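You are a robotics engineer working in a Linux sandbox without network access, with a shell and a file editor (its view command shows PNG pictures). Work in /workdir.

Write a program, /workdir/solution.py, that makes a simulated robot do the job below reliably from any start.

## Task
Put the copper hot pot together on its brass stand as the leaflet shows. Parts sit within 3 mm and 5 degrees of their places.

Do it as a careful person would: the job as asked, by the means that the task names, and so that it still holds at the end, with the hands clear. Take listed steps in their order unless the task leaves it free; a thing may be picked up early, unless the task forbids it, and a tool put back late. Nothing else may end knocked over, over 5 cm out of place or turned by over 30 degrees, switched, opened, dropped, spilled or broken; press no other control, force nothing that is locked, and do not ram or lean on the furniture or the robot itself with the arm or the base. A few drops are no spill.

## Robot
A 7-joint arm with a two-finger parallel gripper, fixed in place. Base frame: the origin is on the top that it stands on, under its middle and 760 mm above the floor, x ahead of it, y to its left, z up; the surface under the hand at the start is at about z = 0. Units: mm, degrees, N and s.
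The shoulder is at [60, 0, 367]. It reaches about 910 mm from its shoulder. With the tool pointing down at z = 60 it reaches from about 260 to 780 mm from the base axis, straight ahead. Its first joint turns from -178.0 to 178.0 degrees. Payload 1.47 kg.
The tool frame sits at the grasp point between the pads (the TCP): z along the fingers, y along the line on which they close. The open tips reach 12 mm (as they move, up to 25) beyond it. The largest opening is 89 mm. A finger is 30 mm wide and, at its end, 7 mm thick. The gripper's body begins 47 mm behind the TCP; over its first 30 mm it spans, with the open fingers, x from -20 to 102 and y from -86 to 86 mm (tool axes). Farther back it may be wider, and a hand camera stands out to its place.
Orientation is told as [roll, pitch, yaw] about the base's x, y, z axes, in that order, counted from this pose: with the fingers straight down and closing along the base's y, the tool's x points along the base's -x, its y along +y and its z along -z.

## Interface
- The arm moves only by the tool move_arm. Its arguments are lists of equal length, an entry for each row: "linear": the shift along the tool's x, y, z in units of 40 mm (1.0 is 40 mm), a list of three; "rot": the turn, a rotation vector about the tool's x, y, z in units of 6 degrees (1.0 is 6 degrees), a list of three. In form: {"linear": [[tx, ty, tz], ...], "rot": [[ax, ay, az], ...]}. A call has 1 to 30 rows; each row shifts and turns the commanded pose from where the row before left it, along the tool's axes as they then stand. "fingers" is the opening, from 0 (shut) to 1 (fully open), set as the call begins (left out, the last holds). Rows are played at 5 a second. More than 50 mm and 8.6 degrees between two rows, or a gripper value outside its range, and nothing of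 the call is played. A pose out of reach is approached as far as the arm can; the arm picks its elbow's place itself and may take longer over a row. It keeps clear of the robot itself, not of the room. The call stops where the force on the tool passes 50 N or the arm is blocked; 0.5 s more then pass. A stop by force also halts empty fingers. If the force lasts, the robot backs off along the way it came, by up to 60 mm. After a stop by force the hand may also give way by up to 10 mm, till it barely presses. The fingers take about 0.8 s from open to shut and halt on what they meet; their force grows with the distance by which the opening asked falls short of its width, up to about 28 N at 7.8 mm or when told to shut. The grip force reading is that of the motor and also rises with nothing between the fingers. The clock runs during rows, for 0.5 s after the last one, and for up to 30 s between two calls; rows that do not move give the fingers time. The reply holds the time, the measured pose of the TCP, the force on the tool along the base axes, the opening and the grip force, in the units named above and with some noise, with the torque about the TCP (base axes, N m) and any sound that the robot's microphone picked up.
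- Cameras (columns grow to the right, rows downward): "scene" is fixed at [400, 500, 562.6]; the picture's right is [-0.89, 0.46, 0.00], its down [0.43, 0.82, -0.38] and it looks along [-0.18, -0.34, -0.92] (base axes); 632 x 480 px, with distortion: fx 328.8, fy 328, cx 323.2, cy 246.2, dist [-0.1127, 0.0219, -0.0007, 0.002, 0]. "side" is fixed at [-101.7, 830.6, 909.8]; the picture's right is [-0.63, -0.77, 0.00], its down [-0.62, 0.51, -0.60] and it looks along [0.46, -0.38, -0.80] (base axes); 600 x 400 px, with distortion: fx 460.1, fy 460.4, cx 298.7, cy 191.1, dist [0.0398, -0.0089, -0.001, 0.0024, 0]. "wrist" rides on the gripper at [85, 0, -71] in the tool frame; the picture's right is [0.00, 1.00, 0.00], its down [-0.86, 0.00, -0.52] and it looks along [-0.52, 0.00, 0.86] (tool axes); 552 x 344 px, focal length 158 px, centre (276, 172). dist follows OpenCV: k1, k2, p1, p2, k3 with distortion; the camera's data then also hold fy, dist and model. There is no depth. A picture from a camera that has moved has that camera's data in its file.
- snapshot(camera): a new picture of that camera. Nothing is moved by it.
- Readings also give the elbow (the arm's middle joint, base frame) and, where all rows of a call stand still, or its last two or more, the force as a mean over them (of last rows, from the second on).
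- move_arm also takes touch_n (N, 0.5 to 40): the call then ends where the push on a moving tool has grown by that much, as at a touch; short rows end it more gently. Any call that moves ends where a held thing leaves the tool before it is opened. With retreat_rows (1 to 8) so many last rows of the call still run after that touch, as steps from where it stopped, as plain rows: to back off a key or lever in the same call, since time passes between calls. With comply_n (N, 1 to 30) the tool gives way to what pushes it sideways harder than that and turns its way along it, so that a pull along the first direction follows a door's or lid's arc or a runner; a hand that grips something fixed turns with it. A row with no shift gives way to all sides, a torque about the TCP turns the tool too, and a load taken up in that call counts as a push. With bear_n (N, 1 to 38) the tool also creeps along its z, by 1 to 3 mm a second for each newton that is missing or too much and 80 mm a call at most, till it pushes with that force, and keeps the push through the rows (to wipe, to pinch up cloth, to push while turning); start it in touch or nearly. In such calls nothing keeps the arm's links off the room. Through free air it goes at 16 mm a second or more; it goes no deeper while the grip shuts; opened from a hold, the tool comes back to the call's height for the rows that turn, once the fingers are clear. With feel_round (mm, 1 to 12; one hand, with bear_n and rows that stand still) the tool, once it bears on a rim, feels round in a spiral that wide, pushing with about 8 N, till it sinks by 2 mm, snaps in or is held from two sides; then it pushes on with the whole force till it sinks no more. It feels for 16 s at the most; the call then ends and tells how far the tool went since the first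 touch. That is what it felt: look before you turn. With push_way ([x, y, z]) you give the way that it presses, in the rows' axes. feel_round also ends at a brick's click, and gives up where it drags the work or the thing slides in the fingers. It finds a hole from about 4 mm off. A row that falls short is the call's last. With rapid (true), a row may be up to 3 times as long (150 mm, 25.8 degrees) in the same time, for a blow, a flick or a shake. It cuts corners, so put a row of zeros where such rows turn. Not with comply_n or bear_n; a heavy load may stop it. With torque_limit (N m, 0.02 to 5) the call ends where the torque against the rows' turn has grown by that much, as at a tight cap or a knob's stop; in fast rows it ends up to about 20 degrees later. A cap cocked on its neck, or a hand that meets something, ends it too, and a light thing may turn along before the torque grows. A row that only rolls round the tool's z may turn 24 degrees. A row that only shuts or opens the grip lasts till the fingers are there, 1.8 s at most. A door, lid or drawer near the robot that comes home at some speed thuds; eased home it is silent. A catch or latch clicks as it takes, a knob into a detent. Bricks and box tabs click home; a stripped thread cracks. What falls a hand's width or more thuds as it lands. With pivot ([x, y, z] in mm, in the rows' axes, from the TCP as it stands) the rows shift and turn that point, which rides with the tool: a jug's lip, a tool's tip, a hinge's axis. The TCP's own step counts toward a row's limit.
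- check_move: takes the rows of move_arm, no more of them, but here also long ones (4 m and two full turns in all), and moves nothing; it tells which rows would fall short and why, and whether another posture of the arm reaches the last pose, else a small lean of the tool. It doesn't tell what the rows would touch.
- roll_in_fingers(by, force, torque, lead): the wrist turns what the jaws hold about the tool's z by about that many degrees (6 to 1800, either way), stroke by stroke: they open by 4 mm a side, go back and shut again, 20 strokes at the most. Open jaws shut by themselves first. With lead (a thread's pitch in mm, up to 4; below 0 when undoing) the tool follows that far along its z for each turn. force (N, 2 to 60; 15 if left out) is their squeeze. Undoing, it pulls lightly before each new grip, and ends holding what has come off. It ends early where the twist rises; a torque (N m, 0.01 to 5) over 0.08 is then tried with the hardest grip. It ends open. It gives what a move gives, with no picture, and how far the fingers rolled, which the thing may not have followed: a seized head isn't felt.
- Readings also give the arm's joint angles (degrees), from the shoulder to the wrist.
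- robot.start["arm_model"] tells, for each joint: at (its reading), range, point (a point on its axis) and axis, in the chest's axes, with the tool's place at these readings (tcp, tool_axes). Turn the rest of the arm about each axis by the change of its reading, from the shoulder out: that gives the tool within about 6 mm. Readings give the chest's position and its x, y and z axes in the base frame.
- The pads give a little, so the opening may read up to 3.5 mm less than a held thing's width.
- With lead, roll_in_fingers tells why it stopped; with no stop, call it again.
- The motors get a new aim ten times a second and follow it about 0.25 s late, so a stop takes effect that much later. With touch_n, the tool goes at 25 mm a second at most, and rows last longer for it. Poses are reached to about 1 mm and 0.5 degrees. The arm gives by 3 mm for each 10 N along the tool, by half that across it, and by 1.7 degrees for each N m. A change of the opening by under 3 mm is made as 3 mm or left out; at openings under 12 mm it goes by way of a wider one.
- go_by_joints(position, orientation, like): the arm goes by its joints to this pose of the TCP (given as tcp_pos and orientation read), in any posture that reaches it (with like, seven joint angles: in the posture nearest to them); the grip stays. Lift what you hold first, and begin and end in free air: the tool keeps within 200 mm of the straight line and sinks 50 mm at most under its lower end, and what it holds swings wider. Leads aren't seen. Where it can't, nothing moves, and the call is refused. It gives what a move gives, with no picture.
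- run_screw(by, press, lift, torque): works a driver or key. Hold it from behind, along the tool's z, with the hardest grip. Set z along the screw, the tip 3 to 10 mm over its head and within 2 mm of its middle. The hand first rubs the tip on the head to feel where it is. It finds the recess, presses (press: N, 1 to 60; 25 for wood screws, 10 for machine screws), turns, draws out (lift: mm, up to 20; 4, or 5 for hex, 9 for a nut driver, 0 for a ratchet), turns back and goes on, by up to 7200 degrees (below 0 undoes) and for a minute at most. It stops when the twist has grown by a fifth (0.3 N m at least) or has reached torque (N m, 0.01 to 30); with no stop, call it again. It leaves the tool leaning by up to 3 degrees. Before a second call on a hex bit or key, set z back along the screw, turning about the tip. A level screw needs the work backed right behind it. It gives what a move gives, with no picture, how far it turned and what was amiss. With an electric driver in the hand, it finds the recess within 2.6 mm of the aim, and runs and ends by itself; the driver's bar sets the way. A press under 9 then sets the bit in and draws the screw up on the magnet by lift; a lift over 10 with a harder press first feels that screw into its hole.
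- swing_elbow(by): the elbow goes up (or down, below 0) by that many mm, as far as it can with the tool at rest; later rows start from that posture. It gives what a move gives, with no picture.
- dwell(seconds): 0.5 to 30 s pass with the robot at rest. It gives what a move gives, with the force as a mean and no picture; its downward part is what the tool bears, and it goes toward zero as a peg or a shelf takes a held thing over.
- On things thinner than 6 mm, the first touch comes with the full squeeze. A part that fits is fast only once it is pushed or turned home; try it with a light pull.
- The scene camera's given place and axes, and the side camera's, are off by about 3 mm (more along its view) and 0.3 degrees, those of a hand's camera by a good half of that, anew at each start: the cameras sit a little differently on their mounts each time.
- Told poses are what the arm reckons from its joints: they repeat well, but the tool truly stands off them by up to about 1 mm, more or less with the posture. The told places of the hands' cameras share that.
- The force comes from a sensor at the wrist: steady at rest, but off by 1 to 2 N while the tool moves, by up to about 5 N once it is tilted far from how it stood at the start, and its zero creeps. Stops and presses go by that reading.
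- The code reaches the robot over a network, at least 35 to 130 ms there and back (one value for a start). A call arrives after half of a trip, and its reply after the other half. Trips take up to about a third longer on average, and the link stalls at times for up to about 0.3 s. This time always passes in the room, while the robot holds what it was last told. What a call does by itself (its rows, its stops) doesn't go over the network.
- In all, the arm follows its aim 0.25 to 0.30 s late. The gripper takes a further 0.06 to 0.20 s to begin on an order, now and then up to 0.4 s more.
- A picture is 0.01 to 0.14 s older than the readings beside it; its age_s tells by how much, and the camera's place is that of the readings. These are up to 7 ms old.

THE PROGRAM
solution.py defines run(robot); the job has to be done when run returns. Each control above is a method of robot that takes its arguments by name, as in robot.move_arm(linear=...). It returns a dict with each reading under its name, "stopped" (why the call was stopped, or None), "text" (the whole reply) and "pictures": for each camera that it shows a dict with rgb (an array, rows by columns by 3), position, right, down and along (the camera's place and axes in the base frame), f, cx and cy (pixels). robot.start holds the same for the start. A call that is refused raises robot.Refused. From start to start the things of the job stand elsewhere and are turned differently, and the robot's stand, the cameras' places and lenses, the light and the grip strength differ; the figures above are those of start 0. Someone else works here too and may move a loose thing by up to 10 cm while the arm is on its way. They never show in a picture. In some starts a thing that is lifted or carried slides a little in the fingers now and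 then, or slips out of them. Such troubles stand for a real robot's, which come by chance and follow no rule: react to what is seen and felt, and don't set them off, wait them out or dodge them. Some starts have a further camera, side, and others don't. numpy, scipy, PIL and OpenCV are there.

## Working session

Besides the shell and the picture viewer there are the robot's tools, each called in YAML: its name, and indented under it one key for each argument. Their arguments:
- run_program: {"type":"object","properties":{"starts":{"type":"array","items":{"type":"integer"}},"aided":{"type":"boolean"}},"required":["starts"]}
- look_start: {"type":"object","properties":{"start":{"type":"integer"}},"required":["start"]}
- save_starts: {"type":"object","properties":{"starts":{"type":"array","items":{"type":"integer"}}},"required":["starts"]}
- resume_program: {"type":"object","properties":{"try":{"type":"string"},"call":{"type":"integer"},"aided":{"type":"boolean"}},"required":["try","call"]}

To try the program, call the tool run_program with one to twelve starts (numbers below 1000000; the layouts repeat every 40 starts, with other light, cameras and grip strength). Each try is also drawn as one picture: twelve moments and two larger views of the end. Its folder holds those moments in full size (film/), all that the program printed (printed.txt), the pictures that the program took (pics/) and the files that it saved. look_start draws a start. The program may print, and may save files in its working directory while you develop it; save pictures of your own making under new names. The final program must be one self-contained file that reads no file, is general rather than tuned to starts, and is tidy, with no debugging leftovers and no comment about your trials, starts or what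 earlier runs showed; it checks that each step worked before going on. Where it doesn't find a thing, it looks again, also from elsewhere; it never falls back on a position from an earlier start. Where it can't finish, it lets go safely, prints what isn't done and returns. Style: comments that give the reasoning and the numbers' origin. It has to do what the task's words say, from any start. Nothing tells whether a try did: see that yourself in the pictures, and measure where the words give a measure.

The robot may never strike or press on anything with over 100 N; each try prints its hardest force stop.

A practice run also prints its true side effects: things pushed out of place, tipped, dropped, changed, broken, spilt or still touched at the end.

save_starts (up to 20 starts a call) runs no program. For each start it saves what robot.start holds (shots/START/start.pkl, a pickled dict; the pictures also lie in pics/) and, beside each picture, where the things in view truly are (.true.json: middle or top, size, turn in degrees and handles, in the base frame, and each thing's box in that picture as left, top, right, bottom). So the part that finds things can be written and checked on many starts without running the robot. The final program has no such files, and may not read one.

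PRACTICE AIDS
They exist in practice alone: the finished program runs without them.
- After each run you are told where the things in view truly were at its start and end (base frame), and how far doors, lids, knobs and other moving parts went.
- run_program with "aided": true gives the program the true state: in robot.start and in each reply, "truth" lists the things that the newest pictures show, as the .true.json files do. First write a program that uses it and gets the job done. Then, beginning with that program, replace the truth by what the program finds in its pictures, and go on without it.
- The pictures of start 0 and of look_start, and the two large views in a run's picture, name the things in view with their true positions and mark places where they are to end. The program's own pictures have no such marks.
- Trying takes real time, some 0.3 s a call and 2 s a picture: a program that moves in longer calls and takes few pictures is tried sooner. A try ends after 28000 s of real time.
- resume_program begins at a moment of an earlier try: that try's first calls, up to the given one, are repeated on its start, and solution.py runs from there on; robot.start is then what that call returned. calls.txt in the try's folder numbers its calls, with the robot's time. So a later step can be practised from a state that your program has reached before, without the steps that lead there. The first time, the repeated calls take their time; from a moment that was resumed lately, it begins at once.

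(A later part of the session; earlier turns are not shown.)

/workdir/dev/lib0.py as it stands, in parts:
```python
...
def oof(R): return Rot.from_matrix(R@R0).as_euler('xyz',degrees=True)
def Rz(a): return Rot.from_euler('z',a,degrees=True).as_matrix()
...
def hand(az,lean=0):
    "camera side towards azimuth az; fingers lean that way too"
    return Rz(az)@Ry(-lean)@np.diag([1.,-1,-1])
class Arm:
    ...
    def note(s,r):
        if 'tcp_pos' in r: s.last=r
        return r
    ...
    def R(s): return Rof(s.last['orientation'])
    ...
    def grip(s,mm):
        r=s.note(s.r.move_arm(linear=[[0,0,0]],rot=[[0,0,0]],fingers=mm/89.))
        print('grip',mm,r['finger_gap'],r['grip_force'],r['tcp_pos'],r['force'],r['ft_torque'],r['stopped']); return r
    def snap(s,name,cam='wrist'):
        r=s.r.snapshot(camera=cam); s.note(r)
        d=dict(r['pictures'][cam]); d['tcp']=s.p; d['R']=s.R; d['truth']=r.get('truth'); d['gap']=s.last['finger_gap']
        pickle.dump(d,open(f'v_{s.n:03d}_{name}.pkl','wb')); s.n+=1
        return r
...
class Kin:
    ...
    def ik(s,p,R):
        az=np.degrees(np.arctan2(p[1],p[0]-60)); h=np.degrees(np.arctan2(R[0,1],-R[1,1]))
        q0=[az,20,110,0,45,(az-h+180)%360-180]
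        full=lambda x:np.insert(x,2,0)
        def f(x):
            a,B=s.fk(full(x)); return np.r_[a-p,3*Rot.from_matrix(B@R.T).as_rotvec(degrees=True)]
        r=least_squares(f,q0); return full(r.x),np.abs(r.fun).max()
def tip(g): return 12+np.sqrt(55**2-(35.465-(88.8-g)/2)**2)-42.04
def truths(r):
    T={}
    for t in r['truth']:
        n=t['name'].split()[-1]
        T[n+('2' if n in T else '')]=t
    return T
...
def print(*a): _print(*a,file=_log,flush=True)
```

View /tmp/a.png

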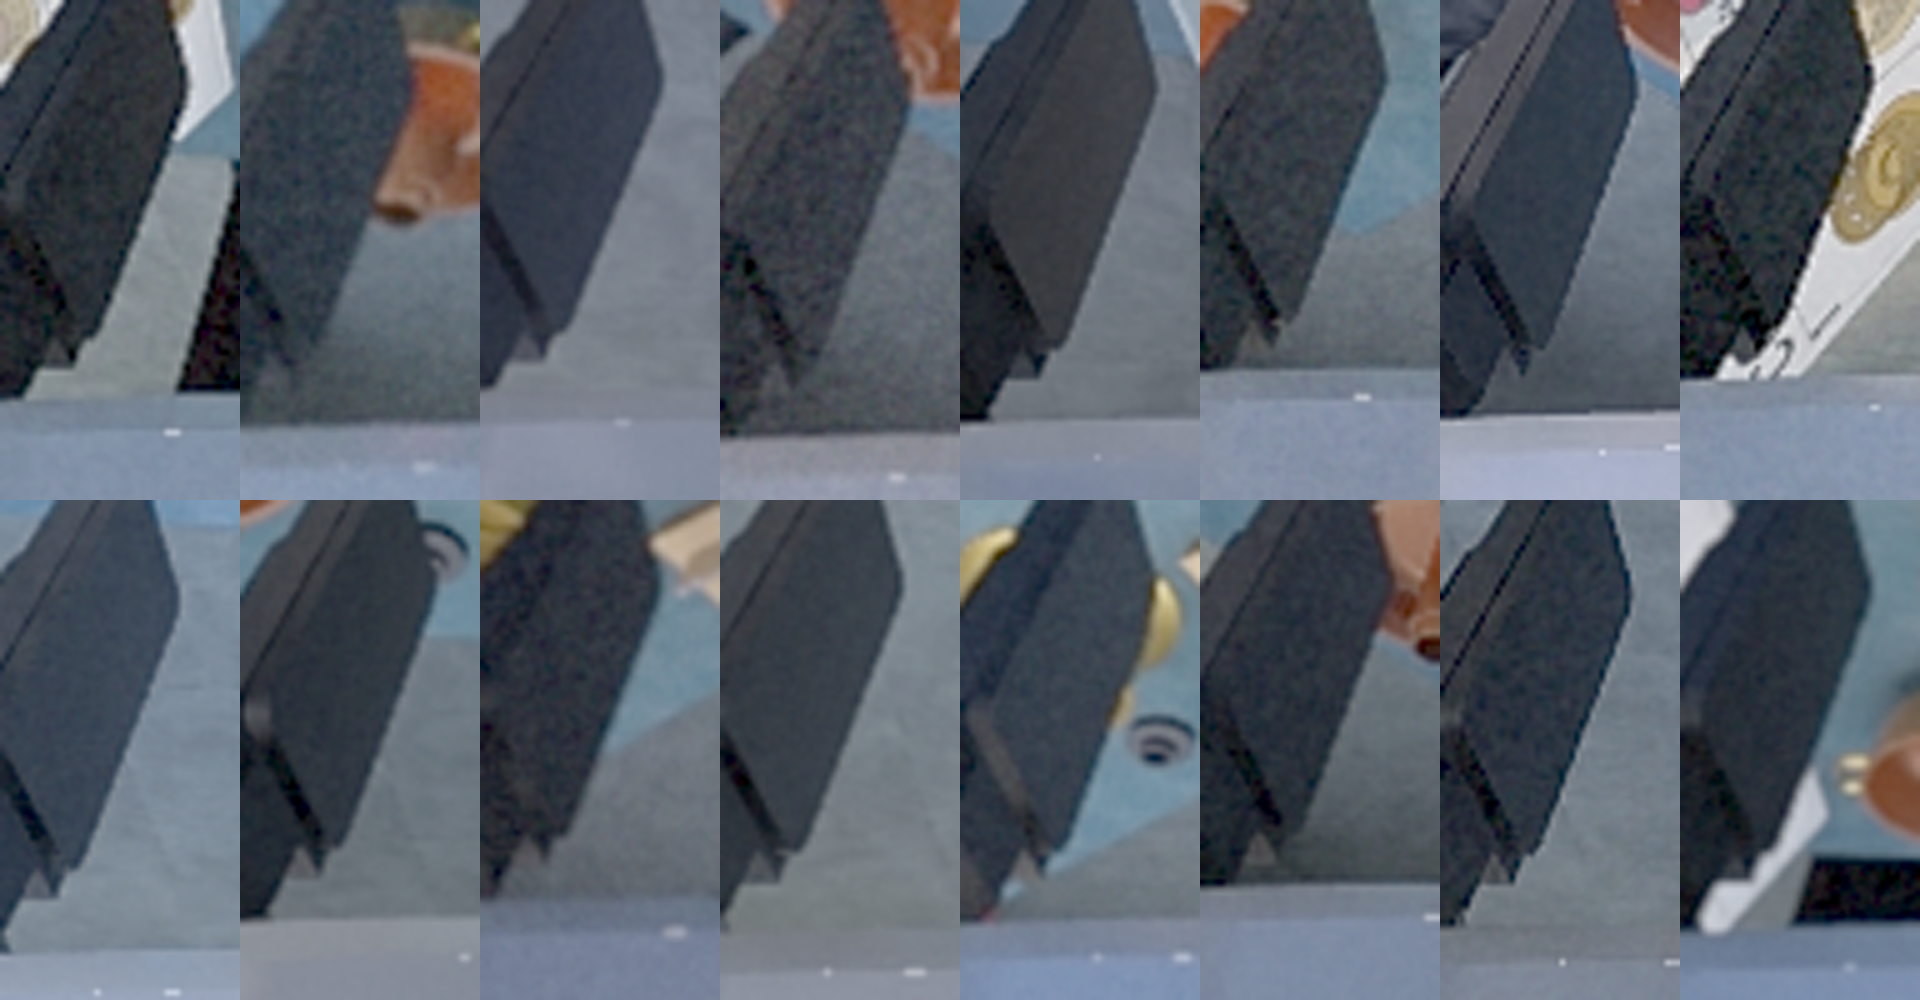

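```bash
cd /workdir; cat > dev/e4.py <<'E'
class Arm2(Arm):
    def __init__(s,robot):
        super().__init__(robot); s.K=Kin(robot.start); s.cp,s.cR=s.p,s.R; s.T={}; s.see(robot.start)
    def see(s,r):
        T=truths(r); s.T.update(T); return T
    def go(s,p,R=None,step=25,turn=6,**k):
        p=np.array(p,float); R=s.cR if R is None else R
        rv=Rot.from_matrix(s.cR.T@R).as_rotvec(degrees=True)
        n=int(max(1,np.ceil(np.linalg.norm(p-s.cp)/step),np.ceil(np.linalg.norm(rv)/turn)))
        L=[((s.cR@Rot.from_rotvec(rv*i/n,degrees=True).as_matrix()).T@(p-s.cp)/n/40).tolist() for i in range(n)]+[[0,0,0]]; Q=[(rv/n/6).tolist()]*n+[[0,0,0]]
        for i in range(0,len(L),30):
            r=s.note(s.r.move_arm(linear=L[i:i+30],rot=Q[i:i+30],**k))
            if r['stopped']: break
        s.cp,s.cR=(s.p,R) if r['stopped'] else (p,R)
        print('go',p.round(1),'err',(s.p-p).round(1),Rot.from_matrix(s.R@R.T).as_rotvec(degrees=True).round(2),r['force'],r['finger_gap'],r['time'],(r['stopped'] or '')[:70],r.get('sound',''))
        return r
    def J(s,p,R):
        p=np.array(p,float); q,e=s.K.ik(p,R)
        r=s.note(s.r.go_by_joints(position=p.tolist(),orientation=oof(R).tolist(),like=q.tolist()))
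        s.cp,s.cR=(s.p,s.R) if r['stopped'] else (p,R)
        print('J',np.round(p),r['joint angles'],(s.p-p).round(1),r['stopped'],r['force'],r['finger_gap'],r['time'],r.get('sound',''))
    def shot(s,n):
        T=s.see(s.snap(n)); k=n.split('_')[0]
        print('  shot',n,s.p,[(t['centre'],t['yaw'],t['tilt']) for kk,t in T.items() if kk.startswith(k)])
def run(robot):
    a=Arm2(robot); T=a.T
    AZ=lambda c:np.degrees(np.arctan2(c[1],c[0]-60))
    a.go([a.p[0],a.p[1],400])
    mid=np.mean([AZ(T[n]['centre']) for n in ('pot','lid','cap','cup')])
    for d in (35,0,-25):
        a.J(Rz(mid+d)@[470,0,380]+[60,0,0],hand(mid+d,15)); a.go(a.cp); a.shot('survey')
    st=np.array(T['stand']['centre']); sy=T['stand']['yaw']-180
    for d,z in ((-110,130),(110,130),(0,130),(0,85)):
        a.J([*st[:2],z],hand(AZ(st)+d)); a.go(a.cp); a.shot('stand')
    for i in range(3): a.note(robot.dwell(seconds=0.5)); print('dwell',a.p-a.cp)
    for i in range(6): a.go(a.cp+[0.3,0.3,0])
    a.go([*st[:2],200])
    top=58; nd=0; rack=[t for k,t in T.items() if k.startswith('div')]
    for n,g,w,ztip,seat in (('cup',64,44,14,4),('ring',72,52,3,26),('pot',70,45,60,49),('divider',22,3,27,60),('divider',22,3,27,60),('lid',72,53,25,102),('flue',64,38,36,149),('cap',40,16,15,205)):
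        t=rack[nd] if n=='divider' else T[n]
        c=np.array(t['centre']); az=AZ(c); az2=AZ(st); dst=np.array(T['stand']['centre'])
        if n=='divider':
            az=t['yaw']; az2=T['pot']['yaw']+180*nd; dst=np.array(T['pot']['centre'])+Rz(az2)[:,0]*50.5
        elif n in('lid','flue','cap'): dst=np.array(T['pot' if n!='cap' else 'flue']['centre'])
        if n in('pot','lid'):
            az=az+(t['yaw']-az+90)%180-90; az2=sy
        z=ztip+tip(w); h=t['foot_top_z'][1]
        a.J([c[0],c[1],top+130],hand(az+60)); a.grip(89)
        a.go([c[0],c[1],max(h+50,100)]); a.shot(n+'_pre')
        if n!='divider': c=np.array(T[n]['centre'])
        a.J([c[0],c[1],max(h+40,90)],hand(az)); a.go(a.cp); a.shot(n+'_pre')
        if n!='divider': c=np.array(T[n]['centre'])
        a.go([c[0],c[1],h+30],fingers=g/89); a.shot(n+'_near');a.go([c[0],c[1],z],touch_n=5)
        a.grip(0); a.shot(n+'_shut')
        a.go([c[0],c[1],z+25],step=8); a.shot(n+'_up')
        a.go([c[0],c[1],z+max(top,70)+15])
        a.go([dst[0],dst[1],a.cp[2]],Rz(AZ(dst)-AZ(c))@a.cR)
        a.J(a.cp,hand(az2)); a.go(a.cp); a.shot(n+'_high')
        if a.last['finger_gap']<1: print('DROPPED',n); a.shot(n+'_drop'); a.snap('drop','scene'); continue
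        a.go([dst[0],dst[1],z+seat+(45 if n=='divider' else 20)],step=10); a.shot(n+'_hover')
        a.go([dst[0],dst[1],z+seat-8],step=3,touch_n=5+(5 if n=='pot' else 0)); a.shot(n+'_down')
        print('SEAT',n,a.p[2]-z,a.last['force'],a.last['ft_torque'])
        a.grip(w+14); a.go(a.cp+[0,0,60 if n not in ('divider','pot') else 80]); a.grip(89); a.shot(n+'_set')
        top=max(top,{'pot':162,'flue':216,'cap':240}.get(n,0)); nd+=n=='divider'
        a.go([*a.cp[:2],top+130])
E
cat dev/lib0.py dev/e4.py > solution.py
```

```text
(no output)
```

run_program:
  starts: [3,13,24,27]
  aided: true

```text
start 3: the program ran to its end; ended at 277 s after 235 calls; force stops 0; side effects: hp damper on the floor; picture: runs/010_start3/film.png
truly, at the start (base frame, mm): steel fuel cup middle [674.0, 105.0, 15.0], turned -19.0 degrees; black flame ring middle [627.0, -57.0, 10.0], turned 65.0 degrees; copper chimney pot middle [692.0, -201.0, 56.0], turned 131.0 degrees; steel divider middle [515.0, 232.0, 27.0], turned -29.0 degrees; steel divider middle [492.0, 190.0, 27.0], turned 151.0 degrees; copper ring lid middle [260.0, 167.0, 19.0], turned -45.0 degrees; brass flue middle [404.0, 288.0, 33.0], turned 118.0 degrees; damper cap middle [617.0, 149.0, 15.0], turned -137.0 degrees; brass burner stand middle [530.0, 41.0, 29.0], turned 130.0 degrees; leaflet middle [372.0, -281.0, 133.0], turned 123.0 degrees; divider rack middle [504.0, 211.0, 9.0], turned 151.0 degrees
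truly, at the end (base frame, mm): steel fuel cup middle [530.0, 41.0, 23.0], turned -24.0 degrees; black flame ring middle [530.0, 40.0, 40.0], turned 77.0 degrees; copper chimney pot middle [652.0, -157.0, 56.0], turned 139.0 degrees; steel divider middle [614.0, -124.0, 33.0], turned 139.0 degrees; steel divider middle [698.0, -160.0, 18.0], turned -94.0 degrees; copper ring lid middle [323.0, 121.0, 19.0], turned -53.0 degrees; brass flue middle [692.0, 45.0, 22.0], turned -33.0 degrees; damper cap middle [825.0, 532.0, -745.0], turned 81.0 degrees; brass burner stand middle [530.0, 41.0, 29.0], turned 130.0 degrees; divider rack middle [504.0, 211.0, 9.0], turned 151.0 degrees

start 13: the program ran to its end; ended at 295 s after 249 calls; force stops 0; side effects: hp damper on the floor; picture: runs/010_start13/film.png
truly, at the start (base frame, mm): steel fuel cup middle [623.0, 187.0, 15.0], turned -171.0 degrees; black flame ring middle [676.0, 100.0, 10.0], turned -47.0 degrees; copper chimney pot middle [766.0, -123.0, 56.0], turned 135.0 degrees; steel divider middle [554.0, 237.0, 27.0], turned -50.0 degrees; steel divider middle [517.0, 206.0, 27.0], turned 130.0 degrees; copper ring lid middle [239.0, 140.0, 19.0], turned 105.0 degrees; brass flue middle [477.0, 299.0, 33.0], turned 5.0 degrees; damper cap middle [413.0, 208.0, 15.0], turned 112.0 degrees; brass burner stand middle [530.0, 41.0, 29.0], turned 130.0 degrees; divider rack middle [535.0, 222.0, 9.0], turned 130.0 degrees; leaflet middle [366.0, -320.0, 133.0], turned 125.0 degrees
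truly, at the end (base frame, mm): steel fuel cup middle [530.0, 41.0, 23.0], turned 175.0 degrees; black flame ring middle [530.0, 41.0, 40.0], turned -51.0 degrees; copper chimney pot middle [531.0, 40.0, 106.0], turned 130.0 degrees; steel divider middle [498.0, 79.0, 83.0], turned 130.0 degrees; steel divider middle [564.0, 1.0, 83.0], turned -50.0 degrees; copper ring lid middle [532.0, 40.0, 123.0], turned -50.0 degrees; brass flue middle [435.0, 372.0, 22.0], turned 58.0 degrees; damper cap middle [441.0, 101.0, -745.0], turned 10.0 degrees; divider rack middle [535.0, 221.0, 9.0], turned 130.0 degrees

start 24: the program ran to its end; ended at 304 s after 249 calls; force stops 0; side effects: hp pot is still touched; picture: runs/010_start24/film.png
truly, at the start (base frame, mm): steel fuel cup middle [590.0, -294.0, 15.0], turned -129.0 degrees; black flame ring middle [284.0, -255.0, 10.0], turned -14.0 degrees; copper chimney pot middle [417.0, -481.0, 56.0], turned 20.0 degrees; steel divider middle [582.0, -69.0, 27.0], turned -83.0 degrees; steel divider middle [534.0, -75.0, 27.0], turned 97.0 degrees; copper ring lid middle [324.0, -32.0, 19.0], turned 176.0 degrees; brass flue middle [552.0, 127.0, 33.0], turned 9.0 degrees; damper cap middle [591.0, 48.0, 15.0], turned 95.0 degrees; brass burner stand middle [454.0, -246.0, 29.0], turned 85.0 degrees; divider rack middle [558.0, -72.0, 9.0], turned 97.0 degrees
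truly, at the end (base frame, mm): steel fuel cup middle [454.0, -246.0, 23.0], turned -131.0 degrees; black flame ring middle [455.0, -246.0, 40.0], turned 2.0 degrees; copper chimney pot middle [451.0, -259.0, 118.0], turned -95.0 degrees; steel divider middle [448.0, -304.0, 84.0], turned -95.0 degrees; steel divider middle [457.0, -206.0, 105.0], turned 85.0 degrees; copper ring lid middle [450.0, -264.0, 134.0], turned 85.0 degrees; brass flue middle [178.0, -493.0, 22.0], turned -21.0 degrees; damper cap middle [507.0, 47.0, 15.0], turned 104.0 degrees; brass burner stand middle [454.0, -246.0, 29.0], turned 85.0 degrees; divider rack middle [558.0, -72.0, 9.0], turned 97.0 degrees; leaflet middle [76.0, -409.0, 133.0], turned 73.0 degrees

start 27: the program ran to its end; ended at 310 s after 249 calls; force stops 0; side effects: none; picture: runs/010_start27/film.png
truly, at the start (base frame, mm): steel fuel cup middle [604.0, 101.0, 15.0], turned 106.0 degrees; black flame ring middle [707.0, -59.0, 10.0], turned -128.0 degrees; copper chimney pot middle [601.0, -176.0, 56.0], turned 141.0 degrees; steel divider middle [520.0, 202.0, 27.0], turned -41.0 degrees; steel divider middle [489.0, 166.0, 27.0], turned 139.0 degrees; copper ring lid middle [271.0, 171.0, 19.0], turned 159.0 degrees; brass flue middle [245.0, 371.0, 33.0], turned -50.0 degrees; damper cap middle [426.0, 263.0, 15.0], turned -174.0 degrees; leaflet middle [328.0, -283.0, 133.0], turned 125.0 degrees; brass burner stand middle [460.0, 41.0, 29.0], turned 130.0 degrees
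truly, at the end (base frame, mm): steel fuel cup middle [460.0, 40.0, 23.0], turned 102.0 degrees; black flame ring middle [460.0, 40.0, 40.0], turned -117.0 degrees; copper chimney pot middle [574.0, 36.0, 79.0], turned -90.0 degrees; steel divider middle [560.0, -12.0, 59.0], turned -90.0 degrees; steel divider middle [505.0, 177.0, 27.0], turned 131.0 degrees; copper ring lid middle [619.0, -11.0, 79.0], turned 112.0 degrees; brass flue middle [460.0, -240.0, 21.0], turned 170.0 degrees; damper cap middle [426.0, 262.0, 15.0], turned -134.0 degrees; brass burner stand middle [460.0, 41.0, 29.0], turned 130.0 degrees; divider rack middle [522.0, 192.0, 9.0], turned 131.0 degrees; leaflet middle [328.0, -283.0, 133.0], turned 125.0 degrees
```

```bash
cd /workdir; sed -n 22,33p runs/010_start13/log.txt; for s in 3 13 24 27; do echo == $s; grep -E "SEAT|DROP|left|_hover|_set|_up|_high" runs/010_start$s/log.txt | grep -vE "(cup|ring|divider|cap)_(up|high|set)" | sed 's/\.0\b//g' | cut -c1-150; done
```

```text
  shot stand [530.1  40.9  84.9] [([530.0, 41.0, 29.0], 130.0, 0)]
dwell [ 0.1  0.  -0.1]
dwell [ 0.1  0.  -0.1]
dwell [ 0.1  0.  -0.1]
go [530.3  41.3  85. ] err [-0.2 -0.3 -0.1] [-0.01  0.1   0.11] [-0.2, 0.0, 0.0] 88.9 33.9  
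go [530.6  41.6  85. ] err [-0.4 -0.3 -0.3] [-0.01  0.1   0.11] [0.0, 0.1, 0.1] 88.9 34.8  
go [530.9  41.9  85. ] err [-0.3  0.4 -0.2] [-0.01  0.1   0.11] [-0.1, 0.1, 0.1] 88.9 35.8  
go [531.2  42.2  85. ] err [ 0.2 -0.1 -0.4] [-0.01  0.1   0.11] [-0.2, 0.0, 0.0] 88.9 36.8  
go [531.5  42.5  85. ] err [-0.1 -0.4 -0.3] [-0.01  0.1   0.11] [-0.2, 0.2, 0.1] 88.9 37.8  
go [531.8  42.8  85. ] err [-0.5  0.3 -0.2] [-0.01  0.1   0.11] [0.1, -0.1, 0.2] 88.9 38.8  
go [530.  41. 200.] err [-0.1 -0.4  0.3] [-0.01  0.1   0.11] [0.0, -0.2, -0.1] 88.9 40.5  
J [623. 187. 188.] [17.6, 32.2, 1.0, 96.2, -1.0, 51.5, -59.1] [0.1 0.6 0.2] None [-0.1, 0.0, 0.1] 88.9 42.5 
== 3
  shot cup_hover [529.9  40.7  61.2] [([530, 41, 39], -24, 0)]
SEAT cup 7.814296682214852 [0.1, 0, 0.3] [-0.04, 0.09, 0]
  shot ring_hover [530.4  40.7  71.5] [([530, 41, 56], 76, 0)]
SEAT ring 29.854382713790216 [-0.3, -0.2, 0.7] [0.03, -0.02, 0.01]
  shot pot_up [ 691.7 -201.2  107.7] [([691, -201, 80], 131, 0)]
go [530.   41.  168.3] err [  75.3 -113.    -0.2] [  0.09  -0.05 -10.73] [0.1, -0.4, -0.1] 20.8 115.8 stopped in row 7: the held thing left the tool; 
  shot pot_high [605.1 -72.3 167.7] [([634, -116, 56], 140, 0)]
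DROPPED pot
  shot divider_hover [594.7 -83.6 156.2] [([594, -84, 128], 140, 1), ([492, 190, 27], 151, 0)]
SEAT divider 52.84485549152108 [0, -0.3, -0.1] [0.05, 0.02, 0]
  shot divider_hover [ 673.  -148.3  156.6] [([594, -87, 33], 138, 0), ([673, -149, 126], -40, 1)]
SEAT divider 52.54485549152108 [0, -0.5, 0.2] [0.06, 0.02, -0.01]
  shot lid_up [259.8 166.4  72.1] [([260, 166, 44], -45, 0)]
go [ 632.  -120.   132.1] err [-271.6  208.4    0.6] [-0.14  0.18 37.51] [-0.3, -0.4, -0.2] 0 217 stopped in row 6: the held thing left the tool; the 
  shot lid_high [360.7  88.3 132.5] [([323, 121, 19], -53, 0)]
DROPPED lid
  shot flue_up [403.9 287.5  85.2] [([404, 288, 58], 117, 0)]
  shot flue_high [ 631.8 -120.3  145. ] [([631, -121, 117], 77, 6)]
  shot flue_hover [ 631.9 -120.2  228.4] [([632, -120, 200], 77, 6)]
SEAT flue 140.76878977681378 [-0.4, -0.4, -0.7] [0.05, -0.06, -0.01]
  shot flue_set [ 632.2 -120.3  261.2] [([692, 45, 22], -33, 95)]
go [617. 149. 271.] err [ 0.4 -0.4  1.5] [-0.02 -0.32 -0.08] [-0.5, -0.8, 0.5] 0 273 stopped in row 10: the held thing left the tool; the commanded po
DROPPED cap
== 13
  shot cup_hover [529.9  41.2  61.1] [([530, 41, 39], 175, 0)]
SEAT cup 8.21429668221485 [-0.2, -0.1, 0.3] [0, 0, 0]
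  shot ring_hover [529.5  40.7  71.4] [([530, 41, 57], -51, 0)]
SEAT ring 29.654382713790213 [0, -0.2, 0.5] [0.01, 0, -0.01]
  shot pot_up [ 766.1 -123.5  107.3] [([767, -124, 80], 135, 0)]
  shot pot_high [529.4  40.3 168.1] [([530, 40, 141], 130, 0)]
  shot pot_hover [529.9  40.5 152.6] [([530, 40, 125], 130, 0)]
SEAT pot 50.43905465191071 [0.1, 0.4, -4.7] [-0.02, 0.02, 0]
  shot pot_set [529.5  41.2 213.9] [([531, 40, 106], 130, 0)]
  shot divider_hover [498.1  79.  156.4] [([498, 79, 122], 130, 2), ([517, 206, 27], 130, 0)]
SEAT divider 66.84485549152109 [-0.1, 0, 0.6] [-0.03, 0, -0.01]
  shot divider_hover [563.5   1.1 156.1] [([498, 79, 83], 130, 0), ([563, 1, 129], -50, 0)]
SEAT divider 58.244855491521086 [-0.2, 0.3, 0.6] [0.01, 0.05, -0.01]
  shot lid_up [239.  139.6  72.5] [([239, 140, 45], 105, 0)]
  shot lid_high [530.8  39.5 224.3] [([531, 40, 197], -50, 0)]
  shot lid_hover [530.7  40.1 168.4] [([531, 40, 141], -50, 0)]
SEAT lid 103.52022664093789 [0.2, 0.3, -1.8] [-0.03, 0.02, -0.01]
  shot lid_set [530.9  40.3 210.3] [([532, 40, 123], -50, 0)]
  shot flue_up [476.7 299.1  85.3] [([477, 299, 58], 5, 0)]
go [477. 299. 237.] err [0.4 0.2 0.6] [-0.06  0.08  0.06] [0.2, 0.4, 0.2] 0 257.6 stopped in row 8: the held thing left the tool; the commanded pose i
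  shot flue_high [530.6  39.7 237.8] [([418, 347, 22], 60, 95)]
DROPPED flue
  shot cap_hover [417.9 346.7 264.7] [([418, 347, 240], 86, 0)]
SEAT cap 197.04794807428985 [0.1, 0.3, -0.2] [-0.04, 0.01, -0.01]
== 24
  shot cup_hover [ 454.3 -245.9   61.6] [([454, -246, 39], -131, 0)]
SEAT cup 8.414296682214847 [0.5, 0.8, 0.7] [-0.06, 0.05, 0.02]
  shot ring_hover [ 454.  -245.7   71.4] [([454, -246, 56], 2, 0)]
SEAT ring 30.254382713790214 [0.6, 0, 0.5] [-0.02, 0.04, 0.01]
  shot pot_up [ 416.6 -480.8  107.6] [([417, -481, 80], 20, 0)]
  shot pot_high [ 454.3 -245.8  168.6] [([454, -245, 141], -95, 0)]
  shot pot_hover [ 453.7 -245.4  152.2] [([454, -245, 125], -95, 0)]
SEAT pot 49.93905465191071 [0.6, 0, -4.3] [-0.01, 0.06, 0.01]
  shot pot_set [ 453.4 -246.3  213.1] [([455, -246, 106], -95, 0)]
  shot divider_hover [ 450.3 -295.7  156.6] [([450, -296, 125], -95, 1), ([534, -75, 27], 97, 0)]
SEAT divider 63.244855491521086 [0.3, 0.9, 0.7] [-0.05, 0.07, 0.01]
  shot divider_hover [ 459.5 -195.9  156.5] [([451, -296, 83], -95, 0), ([460, -196, 132], 85, 0)]
SEAT divider 55.744855491521086 [0.5, 0.4, 0.7] [-0.09, 0.12, 0.01]
  shot lid_up [323.8 -32.1  72.8] [([324, -32, 44], 176, 0)]
  shot lid_high [ 454.9 -246.5  224.2] [([455, -246, 196], 85, 0)]
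  shot lid_hover [ 454.5 -245.4  168.7] [([455, -246, 140], 85, 0)]
SEAT lid 103.9202266409379 [0.4, 0.1, -1.7] [-0.03, 0.03, 0]
  shot lid_set [ 455.  -245.9  211.1] [([456, -246, 123], 85, 0)]
  shot flue_up [551.9 127.2  85.2] [([553, 128, 57], 15, 0)]
  shot flue_high [ 454.9 -245.9  237.1] [([455, -246, 209], -32, 0)]
  shot flue_hover [ 454.9 -245.8  228.7] [([456, -246, 201], -32, 0)]
SEAT flue 151.06878977681376 [0.5, 0.2, 0.9] [-0.03, 0.1, 0]
  shot flue_set [ 454.7 -245.7  271.1] [([456, -246, 183], -32, 0)]
go [591.  48. 271.] err [  -1.     0.  -100.2] [-0.12  0.19  0.13] [0.2, 0, 0] 0 297.7 stopped in row 5: the held thing left the tool; the commanded p
DROPPED cap
== 27
  shot cup_hover [459.5  40.9  61.7] [([460, 40, 39], 102, 0)]
SEAT cup 8.11429668221485 [-0.3, 0.1, 0.5] [0.03, -0.01, 0]
  shot ring_hover [460.2  40.8  71.9] [([460, 40, 56], -117, 0)]
SEAT ring 30.254382713790214 [0.4, -0.2, 0.6] [0.02, 0.04, 0.02]
  shot pot_up [ 600.5 -175.8  107.5] [([600, -176, 80], 141, 0)]
  shot pot_high [459.4  41.  168.2] [([459, 41, 141], 130, 0)]
  shot pot_hover [459.5  41.  152.1] [([459, 41, 125], 130, 0)]
SEAT pot 49.839054651910715 [0.1, -0.1, -4.5] [0.01, 0.01, 0.02]
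  shot pot_set [459.5  41.2 212.7] [([460, 41, 106], 130, 0)]
  shot divider_hover [427.2  79.3 156.2] [([428, 78, 128], 130, 1), ([488, 166, 27], 139, 0)]
SEAT divider 59.34485549152108 [0.3, 0.6, 0.8] [-0.08, 0.06, 0.01]
  shot divider_hover [491.6   1.5 156.3] [([527, 13, 123], -111, 35), ([505, 177, 27], 131, 6)]
SEAT divider 70.84485549152109 [1, -0.3, -3.5] [-0.29, 0.25, -0.02]
  shot lid_up [270.6 170.7  72.5] [([271, 171, 44], 159, 0)]
  shot lid_high [571.6  53.7 224.3] [([572, 53, 191], 128, 0)]
  shot lid_hover [574.5  52.5 172.3] [([573, 54, 140], 128, 12)]
SEAT lid 119.22022664093791 [0.4, -0.5, -1.1] [0.04, 0.04, 0.01]
  shot lid_set [576.3  53.4 226.3] [([587, 52, 129], 127, 18)]
  shot flue_up [245.1 370.9  84.9] [([246, 371, 57], -50, 0)]
  shot flue_high [572.8  57.2 236.8] [([573, 56, 209], -102, 0)]
  shot flue_hover [573.   57.2 228.9] [([573, 56, 201], -102, 0)]
SEAT flue 153.36878977681377 [0.1, -0.3, 0.6] [-0.02, 0.04, 0.01]
  shot flue_set [572.8  56.9 273.4] [([561, 59, 181], -106, 23)]
go [426. 263. 271.] err [  0.   -0.1 -82.4] [-0.06  0.08  0.1 ] [0.5, 0.3, 0.3] 0 304.3 stopped in row 6: the held thing left the tool; the commanded 
DROPPED cap
```

```bash
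cd /workdir; for s in 3 13 24 27; do echo == $s; grep -B7 -E "left the" runs/010_start$s/log.txt | grep -v near| sed 's/\.0\b//g' | cut -c1-170; done; grep -A22 "divider_set" runs/010_start27/log.txt | head -22 | cut -c1-170
```

```text
== 3
go [ 692.  -201.    83.3] err [ 0.1 -0.4  0.2] [-0.08 -0.07  0.1 ] [0.1, -0.3, 0.2] 69.6 109.2  
grip 0 45.6 27.2 [692, -201.4, 83.4] [-1.3, -0.6, 2.4] [-0.01, 0.17, -0.06] None
  shot pot_shut [ 692.  -201.4   83.4] [([692, -201, 56], 131, 0)]
go [ 692.  -201.   108.3] err [-0.3 -0.2 -0.6] [-0.08 -0.07  0.1 ] [0.1, -0.3, -5.1] 45.6 112.6  
  shot pot_up [ 691.7 -201.2  107.7] [([691, -201, 80], 131, 0)]
go [ 692.  -201.   168.3] err [-0.5  0.2 -0.4] [-0.08 -0.07  0.1 ] [0.1, -0.4, -5.2] 45.6 114  
go [530.   41.  168.3] err [  75.3 -113.    -0.2] [  0.09  -0.05 -10.73] [0.1, -0.4, -0.1] 20.8 115.8 stopped in row 7: the held thing left the tool; the commanded pose i
--
go [260.  167.   47.1] err [-0.4 -0.5 -0.1] [-0.07 -0.07  0.1 ] [-0.3, -0.5, 0.2] 72 210.3  
grip 0 54 27 [259.4, 166.4, 47.1] [-0.2, -0.5, 0.3] [0.07, -0.03, -0.01] None
  shot lid_shut [259.4 166.4  47.1] [([259, 166, 19], -45, 0)]
go [260.  167.   72.1] err [-0.2 -0.6  0. ] [-0.07 -0.07  0.1 ] [-0.2, -0.6, -1.8] 54 213.7  
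  shot lid_up [259.8 166.4  72.1] [([260, 166, 44], -45, 0)]
go [260.  167.  132.1] err [-0.3  0.1  0.4] [ 0.   -0.14  0.1 ] [-0.5, -0.5, -1.9] 54 215.2  
go [ 632.  -120.   132.1] err [-271.6  208.4    0.6] [-0.14  0.18 37.51] [-0.3, -0.4, -0.2] 0 217 stopped in row 6: the held thing left the tool; the commanded pose is  
--
go [617. 149.  60.] err [ 0.4 -0.3  0.4] [-0.05 -0.22 -0.08] [-0.5, -0.4, 0.4] 40.4 265.9  
go [617. 149.  40.] err [ 0.3 -0.2  0.1] [-0.07 -0.12 -0.08] [-0.5, -0.6, 0] 40.4 267.6  
grip 0 16 27 [617.3, 148.8, 40.3] [-0.8, -0.1, 0.6] [0.02, -0.11, 0] None
  shot cap_shut [617.3 148.8  40.3] [([618, 149, 15], -137, 0)]
go [617. 149.  65.] err [-0.4  0.  -0.1] [-0.07 -0.12 -0.08] [-0.6, -0.1, -0.7] 16 270.6  
  shot cap_up [616.6 149.   64.9] [([617, 149, 40], -137, 0)]
go [617. 149. 271.] err [ 0.4 -0.4  1.5] [-0.02 -0.32 -0.08] [-0.5, -0.8, 0.5] 0 273 stopped in row 10: the held thing left the tool; the commanded pose is 
== 13
go [477. 299.  96.] err [-0.1 -0.3 -0.1] [-0.06  0.08  0.06] [0.3, 0.5, 0.1] 63.6 249.9  
go [477. 299.  60.] err [-0.2  0.1  0.4] [-0.06  0.08  0.06] [0.2, 0.2, 0.2] 63.6 252.2  
grip 0 40.2 27.9 [477, 298.9, 60.4] [0.6, 0.2, 0.4] [-0.04, 0.05, -0.01] None
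  shot flue_shut [477.  298.9  60.4] [([477, 299, 33], 5, 0)]
go [477. 299.  85.] err [-0.3  0.1  0.3] [-0.06  0.08  0.06] [0, 0.4, -0.7] 40.2 255.2  
  shot flue_up [476.7 299.1  85.3] [([477, 299, 58], 5, 0)]
go [477. 299. 237.] err [0.4 0.2 0.6] [-0.06  0.08  0.06] [0.2, 0.4, 0.2] 0 257.6 stopped in row 8: the held thing left the tool; the commanded pose is  
== 24
go [591.  48.  60.] err [-0.4  0.1 -0.6] [-0.13  0.29  0.14] [0.4, 0, -0.1] 40.2 291.1  
go [591.  48.  40.] err [0.4 0.3 0.2] [-0.12  0.19  0.13] [0.6, -0.1, 0.3] 40.2 292.9  
grip 0 16 28.4 [591.4, 48.3, 40.4] [0.6, 0, 0.6] [0, 0.07, 0.01] None
  shot cap_shut [591.4  48.3  40.4] [([591, 49, 15], 95, 0)]
go [591.  48.  65.] err [0.4 0.4 0.1] [-0.12  0.19  0.13] [0.6, 0.5, -0.2] 16 296.1  
  shot cap_up [591.4  48.4  65.1] [([592, 49, 40], 95, 0)]
go [591.  48. 271.] err [  -1.     0.  -100.2] [-0.12  0.19  0.13] [0.2, 0, 0] 0 297.7 stopped in row 5: the held thing left the tool; the commanded pose is  
== 27
go [426. 263.  60.] err [ 0.3  0.  -0.5] [-0.12  0.16  0.1 ] [0.1, -0.1, 0.4] 39.6 297.4  
go [426. 263.  40.] err [ 0.4  0.3 -0.4] [-0.12  0.16  0.1 ] [0.3, -0.1, 0.3] 39.6 299.3  
grip 0 16.1 26.6 [426.4, 263.2, 39.7] [0.3, -0.1, 0.5] [0.01, 0.06, 0] None
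  shot cap_shut [426.4 263.2  39.7] [([427, 262, 15], -174, 0)]
go [426. 263.  65.] err [-0.5 -0.3  0. ] [-0.12  0.16  0.1 ] [0.1, 0, 0.1] 16.1 302.4  
  shot cap_up [425.5 262.7  65. ] [([426, 262, 40], -174, 0)]
go [426. 263. 271.] err [  0.   -0.1 -82.4] [-0.06  0.08  0.1 ] [0.5, 0.3, 0.3] 0 304.3 stopped in row 6: the held thing left the tool; the commanded pose is  
  shot divider_set [427.   79.8 190.1] [([429.0, 79.0, 83.0], 130.0, 0), ([488.0, 166.0, 27.0], 139.0, 0)]
go [427.4  80.1 292. ] err [-0.2 -0.3  0.3] [ 0.21 -0.09 -0.1 ] [-0.3, -0.4, 0.3] 88.8 180.5  
J [489. 166. 292.] [-63.7, 2.7, 85.5, 122.5, -3.3, 57.2, -175.5] [ 0.1 -0.5  0.7] None [0.0, -0.5, 0.2] 88.8 183.0 
grip 89 88.8 0.0 [488.8, 165.6, 291.7] [-0.1, -0.3, 0.2] [0.04, -0.01, 0.01] None
go [489. 166. 100.] err [5.1 1.9 6. ] [-0.56 -0.83  0.4 ] [6.0, 0.8, 11.3] 87.6 186.4  
  shot divider_pre [494.1 167.9 106. ] [([431.0, 89.0, 92.0], 135.0, 20), ([488.0, 166.0, 27.0], 139.0, 0)]
J [489. 166.  90.] [22.0, 24.3, -0.4, 130.6, 0.0, 25.2, -117.0] [-1.8  3.2 -1.8] None [-2.0, 5.8, -0.7] 88.3 188.4 
go [489. 166.  90.] err [-0.1  0.   0. ] [-0.01  0.14  0.  ] [0.1, -0.2, 0.1] 88.8 189.5  
  shot divider_pre [488.9 166.   90. ] [([450.0, 166.0, 48.0], 45.0, 38), ([505.0, 177.0, 27.0], 131.0, 6)]
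go [489. 166.  77.] err [-2.   2.1  0.3] [-0.24  0.34 -0.3 ] [-1.4, 2.7, 1.6] 26.5 190.7  
  shot divider_near [487.  168.1  77.3] [([452.0, 170.0, 44.0], 49.0, 38), ([505.0, 177.0, 27.0], 131.0, 6)]
go [489.  166.   51.5] err [-1.6  4.3 24.5] [-0.76  0.95 -1.3 ] [-1.4, 2.3, 3.7] 23.7 192.0 stopped in row 1: the force on the tool changed by as much as was aske 
grip 0 20.5 25.1 [485.2, 172.1, 76.3] [-5.0, 7.0, 5.2] [-0.57, 0.49, -0.86] None
  shot divider_shut [485.2 172.1  76.3] [([449.0, 169.0, 43.0], 52.0, 39), ([505.0, 177.0, 27.0], 131.0, 6)]
go [489.  166.   76.5] err [-3.1  5.3  0.8] [-0.93  1.65 -2.39] [-6.7, 11.0, 5.1] 20.5 194.3  
  shot divider_up [485.9 171.3  77.3] [([450.0, 169.0, 44.0], 52.0, 39), ([505.0, 177.0, 27.0], 131.0, 6)]
go [489.  166.  228.5] err [ 2.7 -0.3 -0.4] [-0.03  0.56 -1.  ] [0.2, -0.4, -5.2] 7.1 196.7  
go [492.5   2.3 228.5] err [-0.8 -0.4  1.2] [-0.51  0.75 -0.85] [0.3, 0.3, -5.0] 7.1 199.0  
J [492.   2. 228.] [9.6, 1.3, -9.4, 133.0, 0.4, 46.2, 49.7] [ 0.1 -0.6 -0.7] None [0.2, 0.0, -5.2] 7.1 203.2 
go [492.5   2.3 228.5] err [-0.3 -0.7 -0.6] [-0.06  0.08  0.2 ] [-0.1, -0.1, -5.1] 7.1 204.2  
  shot divider_high [492.2   1.6 227.9] [([527.0, 13.0, 194.0], -111.0, 35), ([505.0, 177.0, 27.0], 131.0, 6)]
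go [492.5   2.3 156.5] err [-0.9 -0.8 -0.2] [-0.06  0.08  0.1 ] [-0.1, 0.2, -5.2] 7.1 206.9  
```

View /workdir/runs/010_start13/film.png

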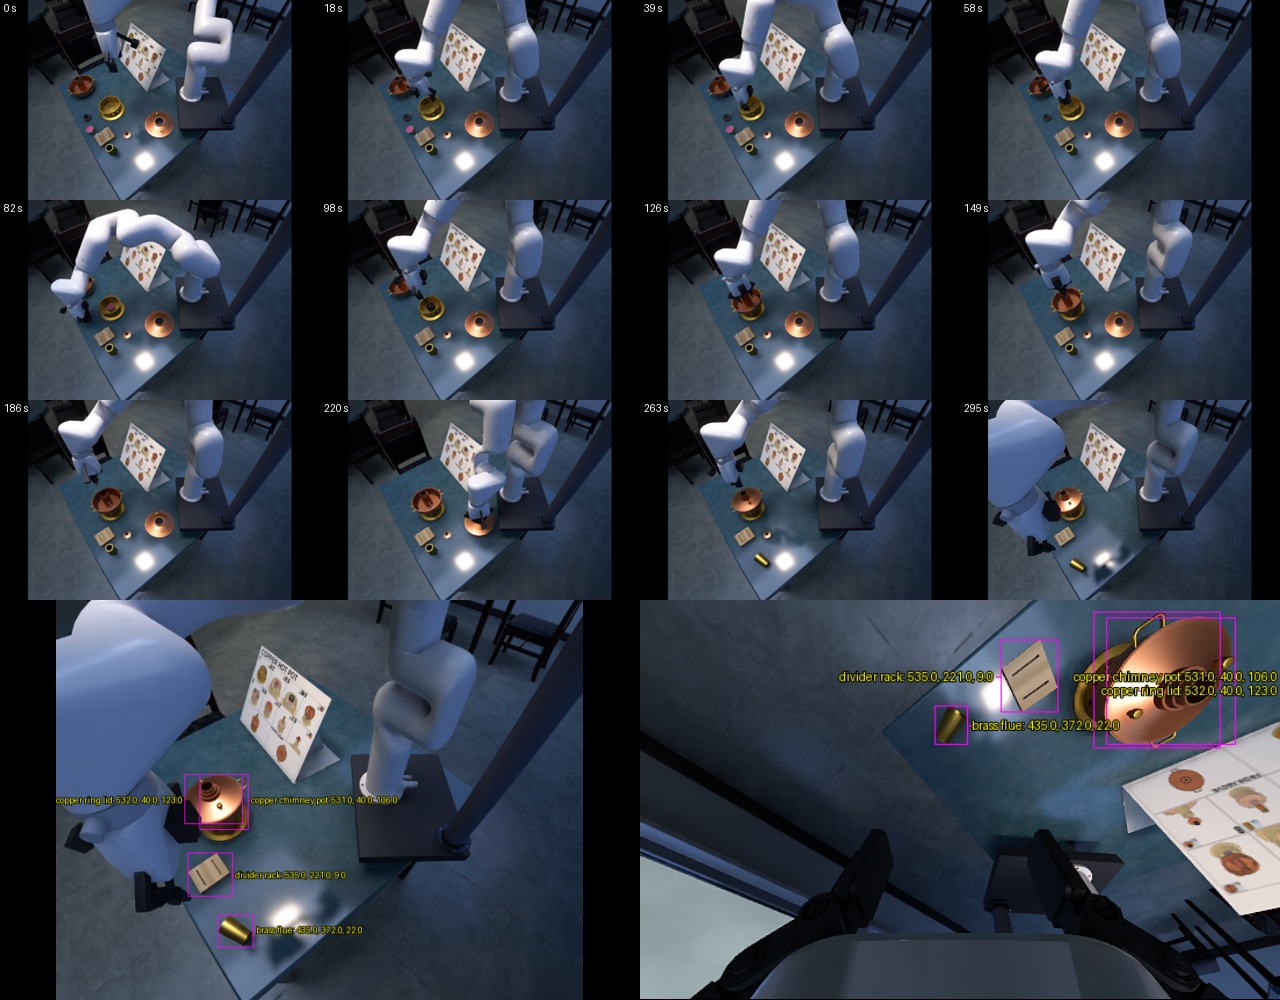

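```bash
cd /workdir; grep -E "divider_(shut|up|high|hover|down)" runs/010_start13/log.txt runs/010_start24/log.txt -h | sed 's/\.0\b//g' | cut -c1-130
python3 - <<'E'
s=open('dev/e4.py').read()
open('dev/arm2.py','w').write(s[:s.index('def run')])
E
cat > dev/e5.py <<'E'
def run(robot):
    a=Arm2(robot); T=a.T; rng=np.random.default_rng(int(abs(a.p[0])*10))
    AZ=lambda c:np.degrees(np.arctan2(c[1],c[0]-60))
    a.go([a.p[0],a.p[1],400])
    c=T['cap']['centre']; a.J([c[0],c[1],380],hand(AZ(c)))
    for n,g,w,ztip in (('cap',40,16,14),('flue',64,41,14),('cup',64,44,14)):
      c=np.array(T[n]['centre']); a.J([c[0],c[1],200],hand(AZ(c)))
      for k in range(4 if n!='cup' else 2):
        a.shot(n); t=T[n]; c=np.array(t['centre'])
        if t['tilt']>5 or c[2]<0: break
        sq=rng.choice([0,w-4]); st=rng.choice([8,25])
        a.go([c[0],c[1],110],hand(AZ(c)),fingers=g/89); z=ztip+tip(w); a.go([c[0],c[1],z]); a.grip(sq); f=a.last['grip_force']
        r=a.go([c[0],c[1],z+200],step=st)
        if not r['stopped']: a.shot(n); s=(a.p[2]-T[n]['centre'][2]-(z-c[2]),T[n]['tilt']); r=a.go([c[0],c[1],z+12],step=25)
        print('RESULT',n,k,'force',f,'step',st,'DROP at %d'%(a.p[2]-z) if r['stopped'] else np.round(s,1))
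        if not r['stopped']: a.go([c[0],c[1],z],touch_n=4)
        a.grip(g); a.go([c[0],c[1],200])
E
cat dev/lib0.py dev/arm2.py dev/e5.py > solution.py
```

```text
  shot divider_shut [554.2 236.8  51.2] [([554, 237, 27], -50, 0), ([517, 206, 27], 130, 0)]
  shot divider_up [553.7 236.9  76.7] [([554, 237, 52], -50, 0), ([517, 206, 27], 130, 0)]
  shot divider_high [498.6  78.7 228.3] [([499, 79, 194], 130, 2), ([517, 206, 27], 130, 0)]
  shot divider_hover [498.1  79.  156.4] [([498, 79, 122], 130, 2), ([517, 206, 27], 130, 0)]
  shot divider_down [498.3  79.4 118.3] [([498, 79, 83], 130, 2), ([517, 206, 27], 130, 0)]
  shot divider_shut [516.6 205.7  51.5] [([498, 79, 83], 130, 0), ([517, 206, 27], 130, 0)]
  shot divider_up [517.  205.7  76.8] [([498, 79, 83], 130, 0), ([517, 206, 52], 130, 0)]
  shot divider_high [563.5   1.3 228.2] [([498, 79, 83], 130, 0), ([563, 1, 201], -50, 0)]
  shot divider_hover [563.5   1.1 156.1] [([498, 79, 83], 130, 0), ([563, 1, 129], -50, 0)]
  shot divider_down [563.9   1.2 109.7] [([498, 79, 83], 130, 0), ([564, 1, 83], -50, 0)]
  shot divider_shut [582.  -69.1  51.7] [([582, -69, 27], -83, 0), ([534, -75, 27], 97, 0)]
  shot divider_up [581.8 -69.3  76.6] [([582, -69, 47], -83, 0), ([534, -75, 27], 97, 0)]
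  shot divider_high [ 450.6 -295.9  228.4] [([451, -296, 197], -95, 1), ([534, -75, 27], 97, 0)]
  shot divider_hover [ 450.3 -295.7  156.6] [([450, -296, 125], -95, 1), ([534, -75, 27], 97, 0)]
  shot divider_down [ 450.7 -296.   114.7] [([451, -296, 83], -95, 1), ([534, -75, 27], 97, 0)]
  shot divider_shut [534.  -74.8  51.3] [([451, -296, 83], -95, 0), ([534, -75, 27], 97, 0)]
  shot divider_up [533.7 -74.3  76.5] [([451, -296, 83], -95, 0), ([534, -75, 52], 97, 0)]
  shot divider_high [ 459.3 -195.9  228.5] [([451, -296, 83], -95, 0), ([459, -196, 204], 85, 0)]
  shot divider_hover [ 459.5 -195.9  156.5] [([451, -296, 83], -95, 0), ([460, -196, 132], 85, 0)]
  shot divider_down [ 459.5 -195.7  107.2] [([451, -296, 83], -95, 0), ([460, -196, 83], 85, 0)]
```

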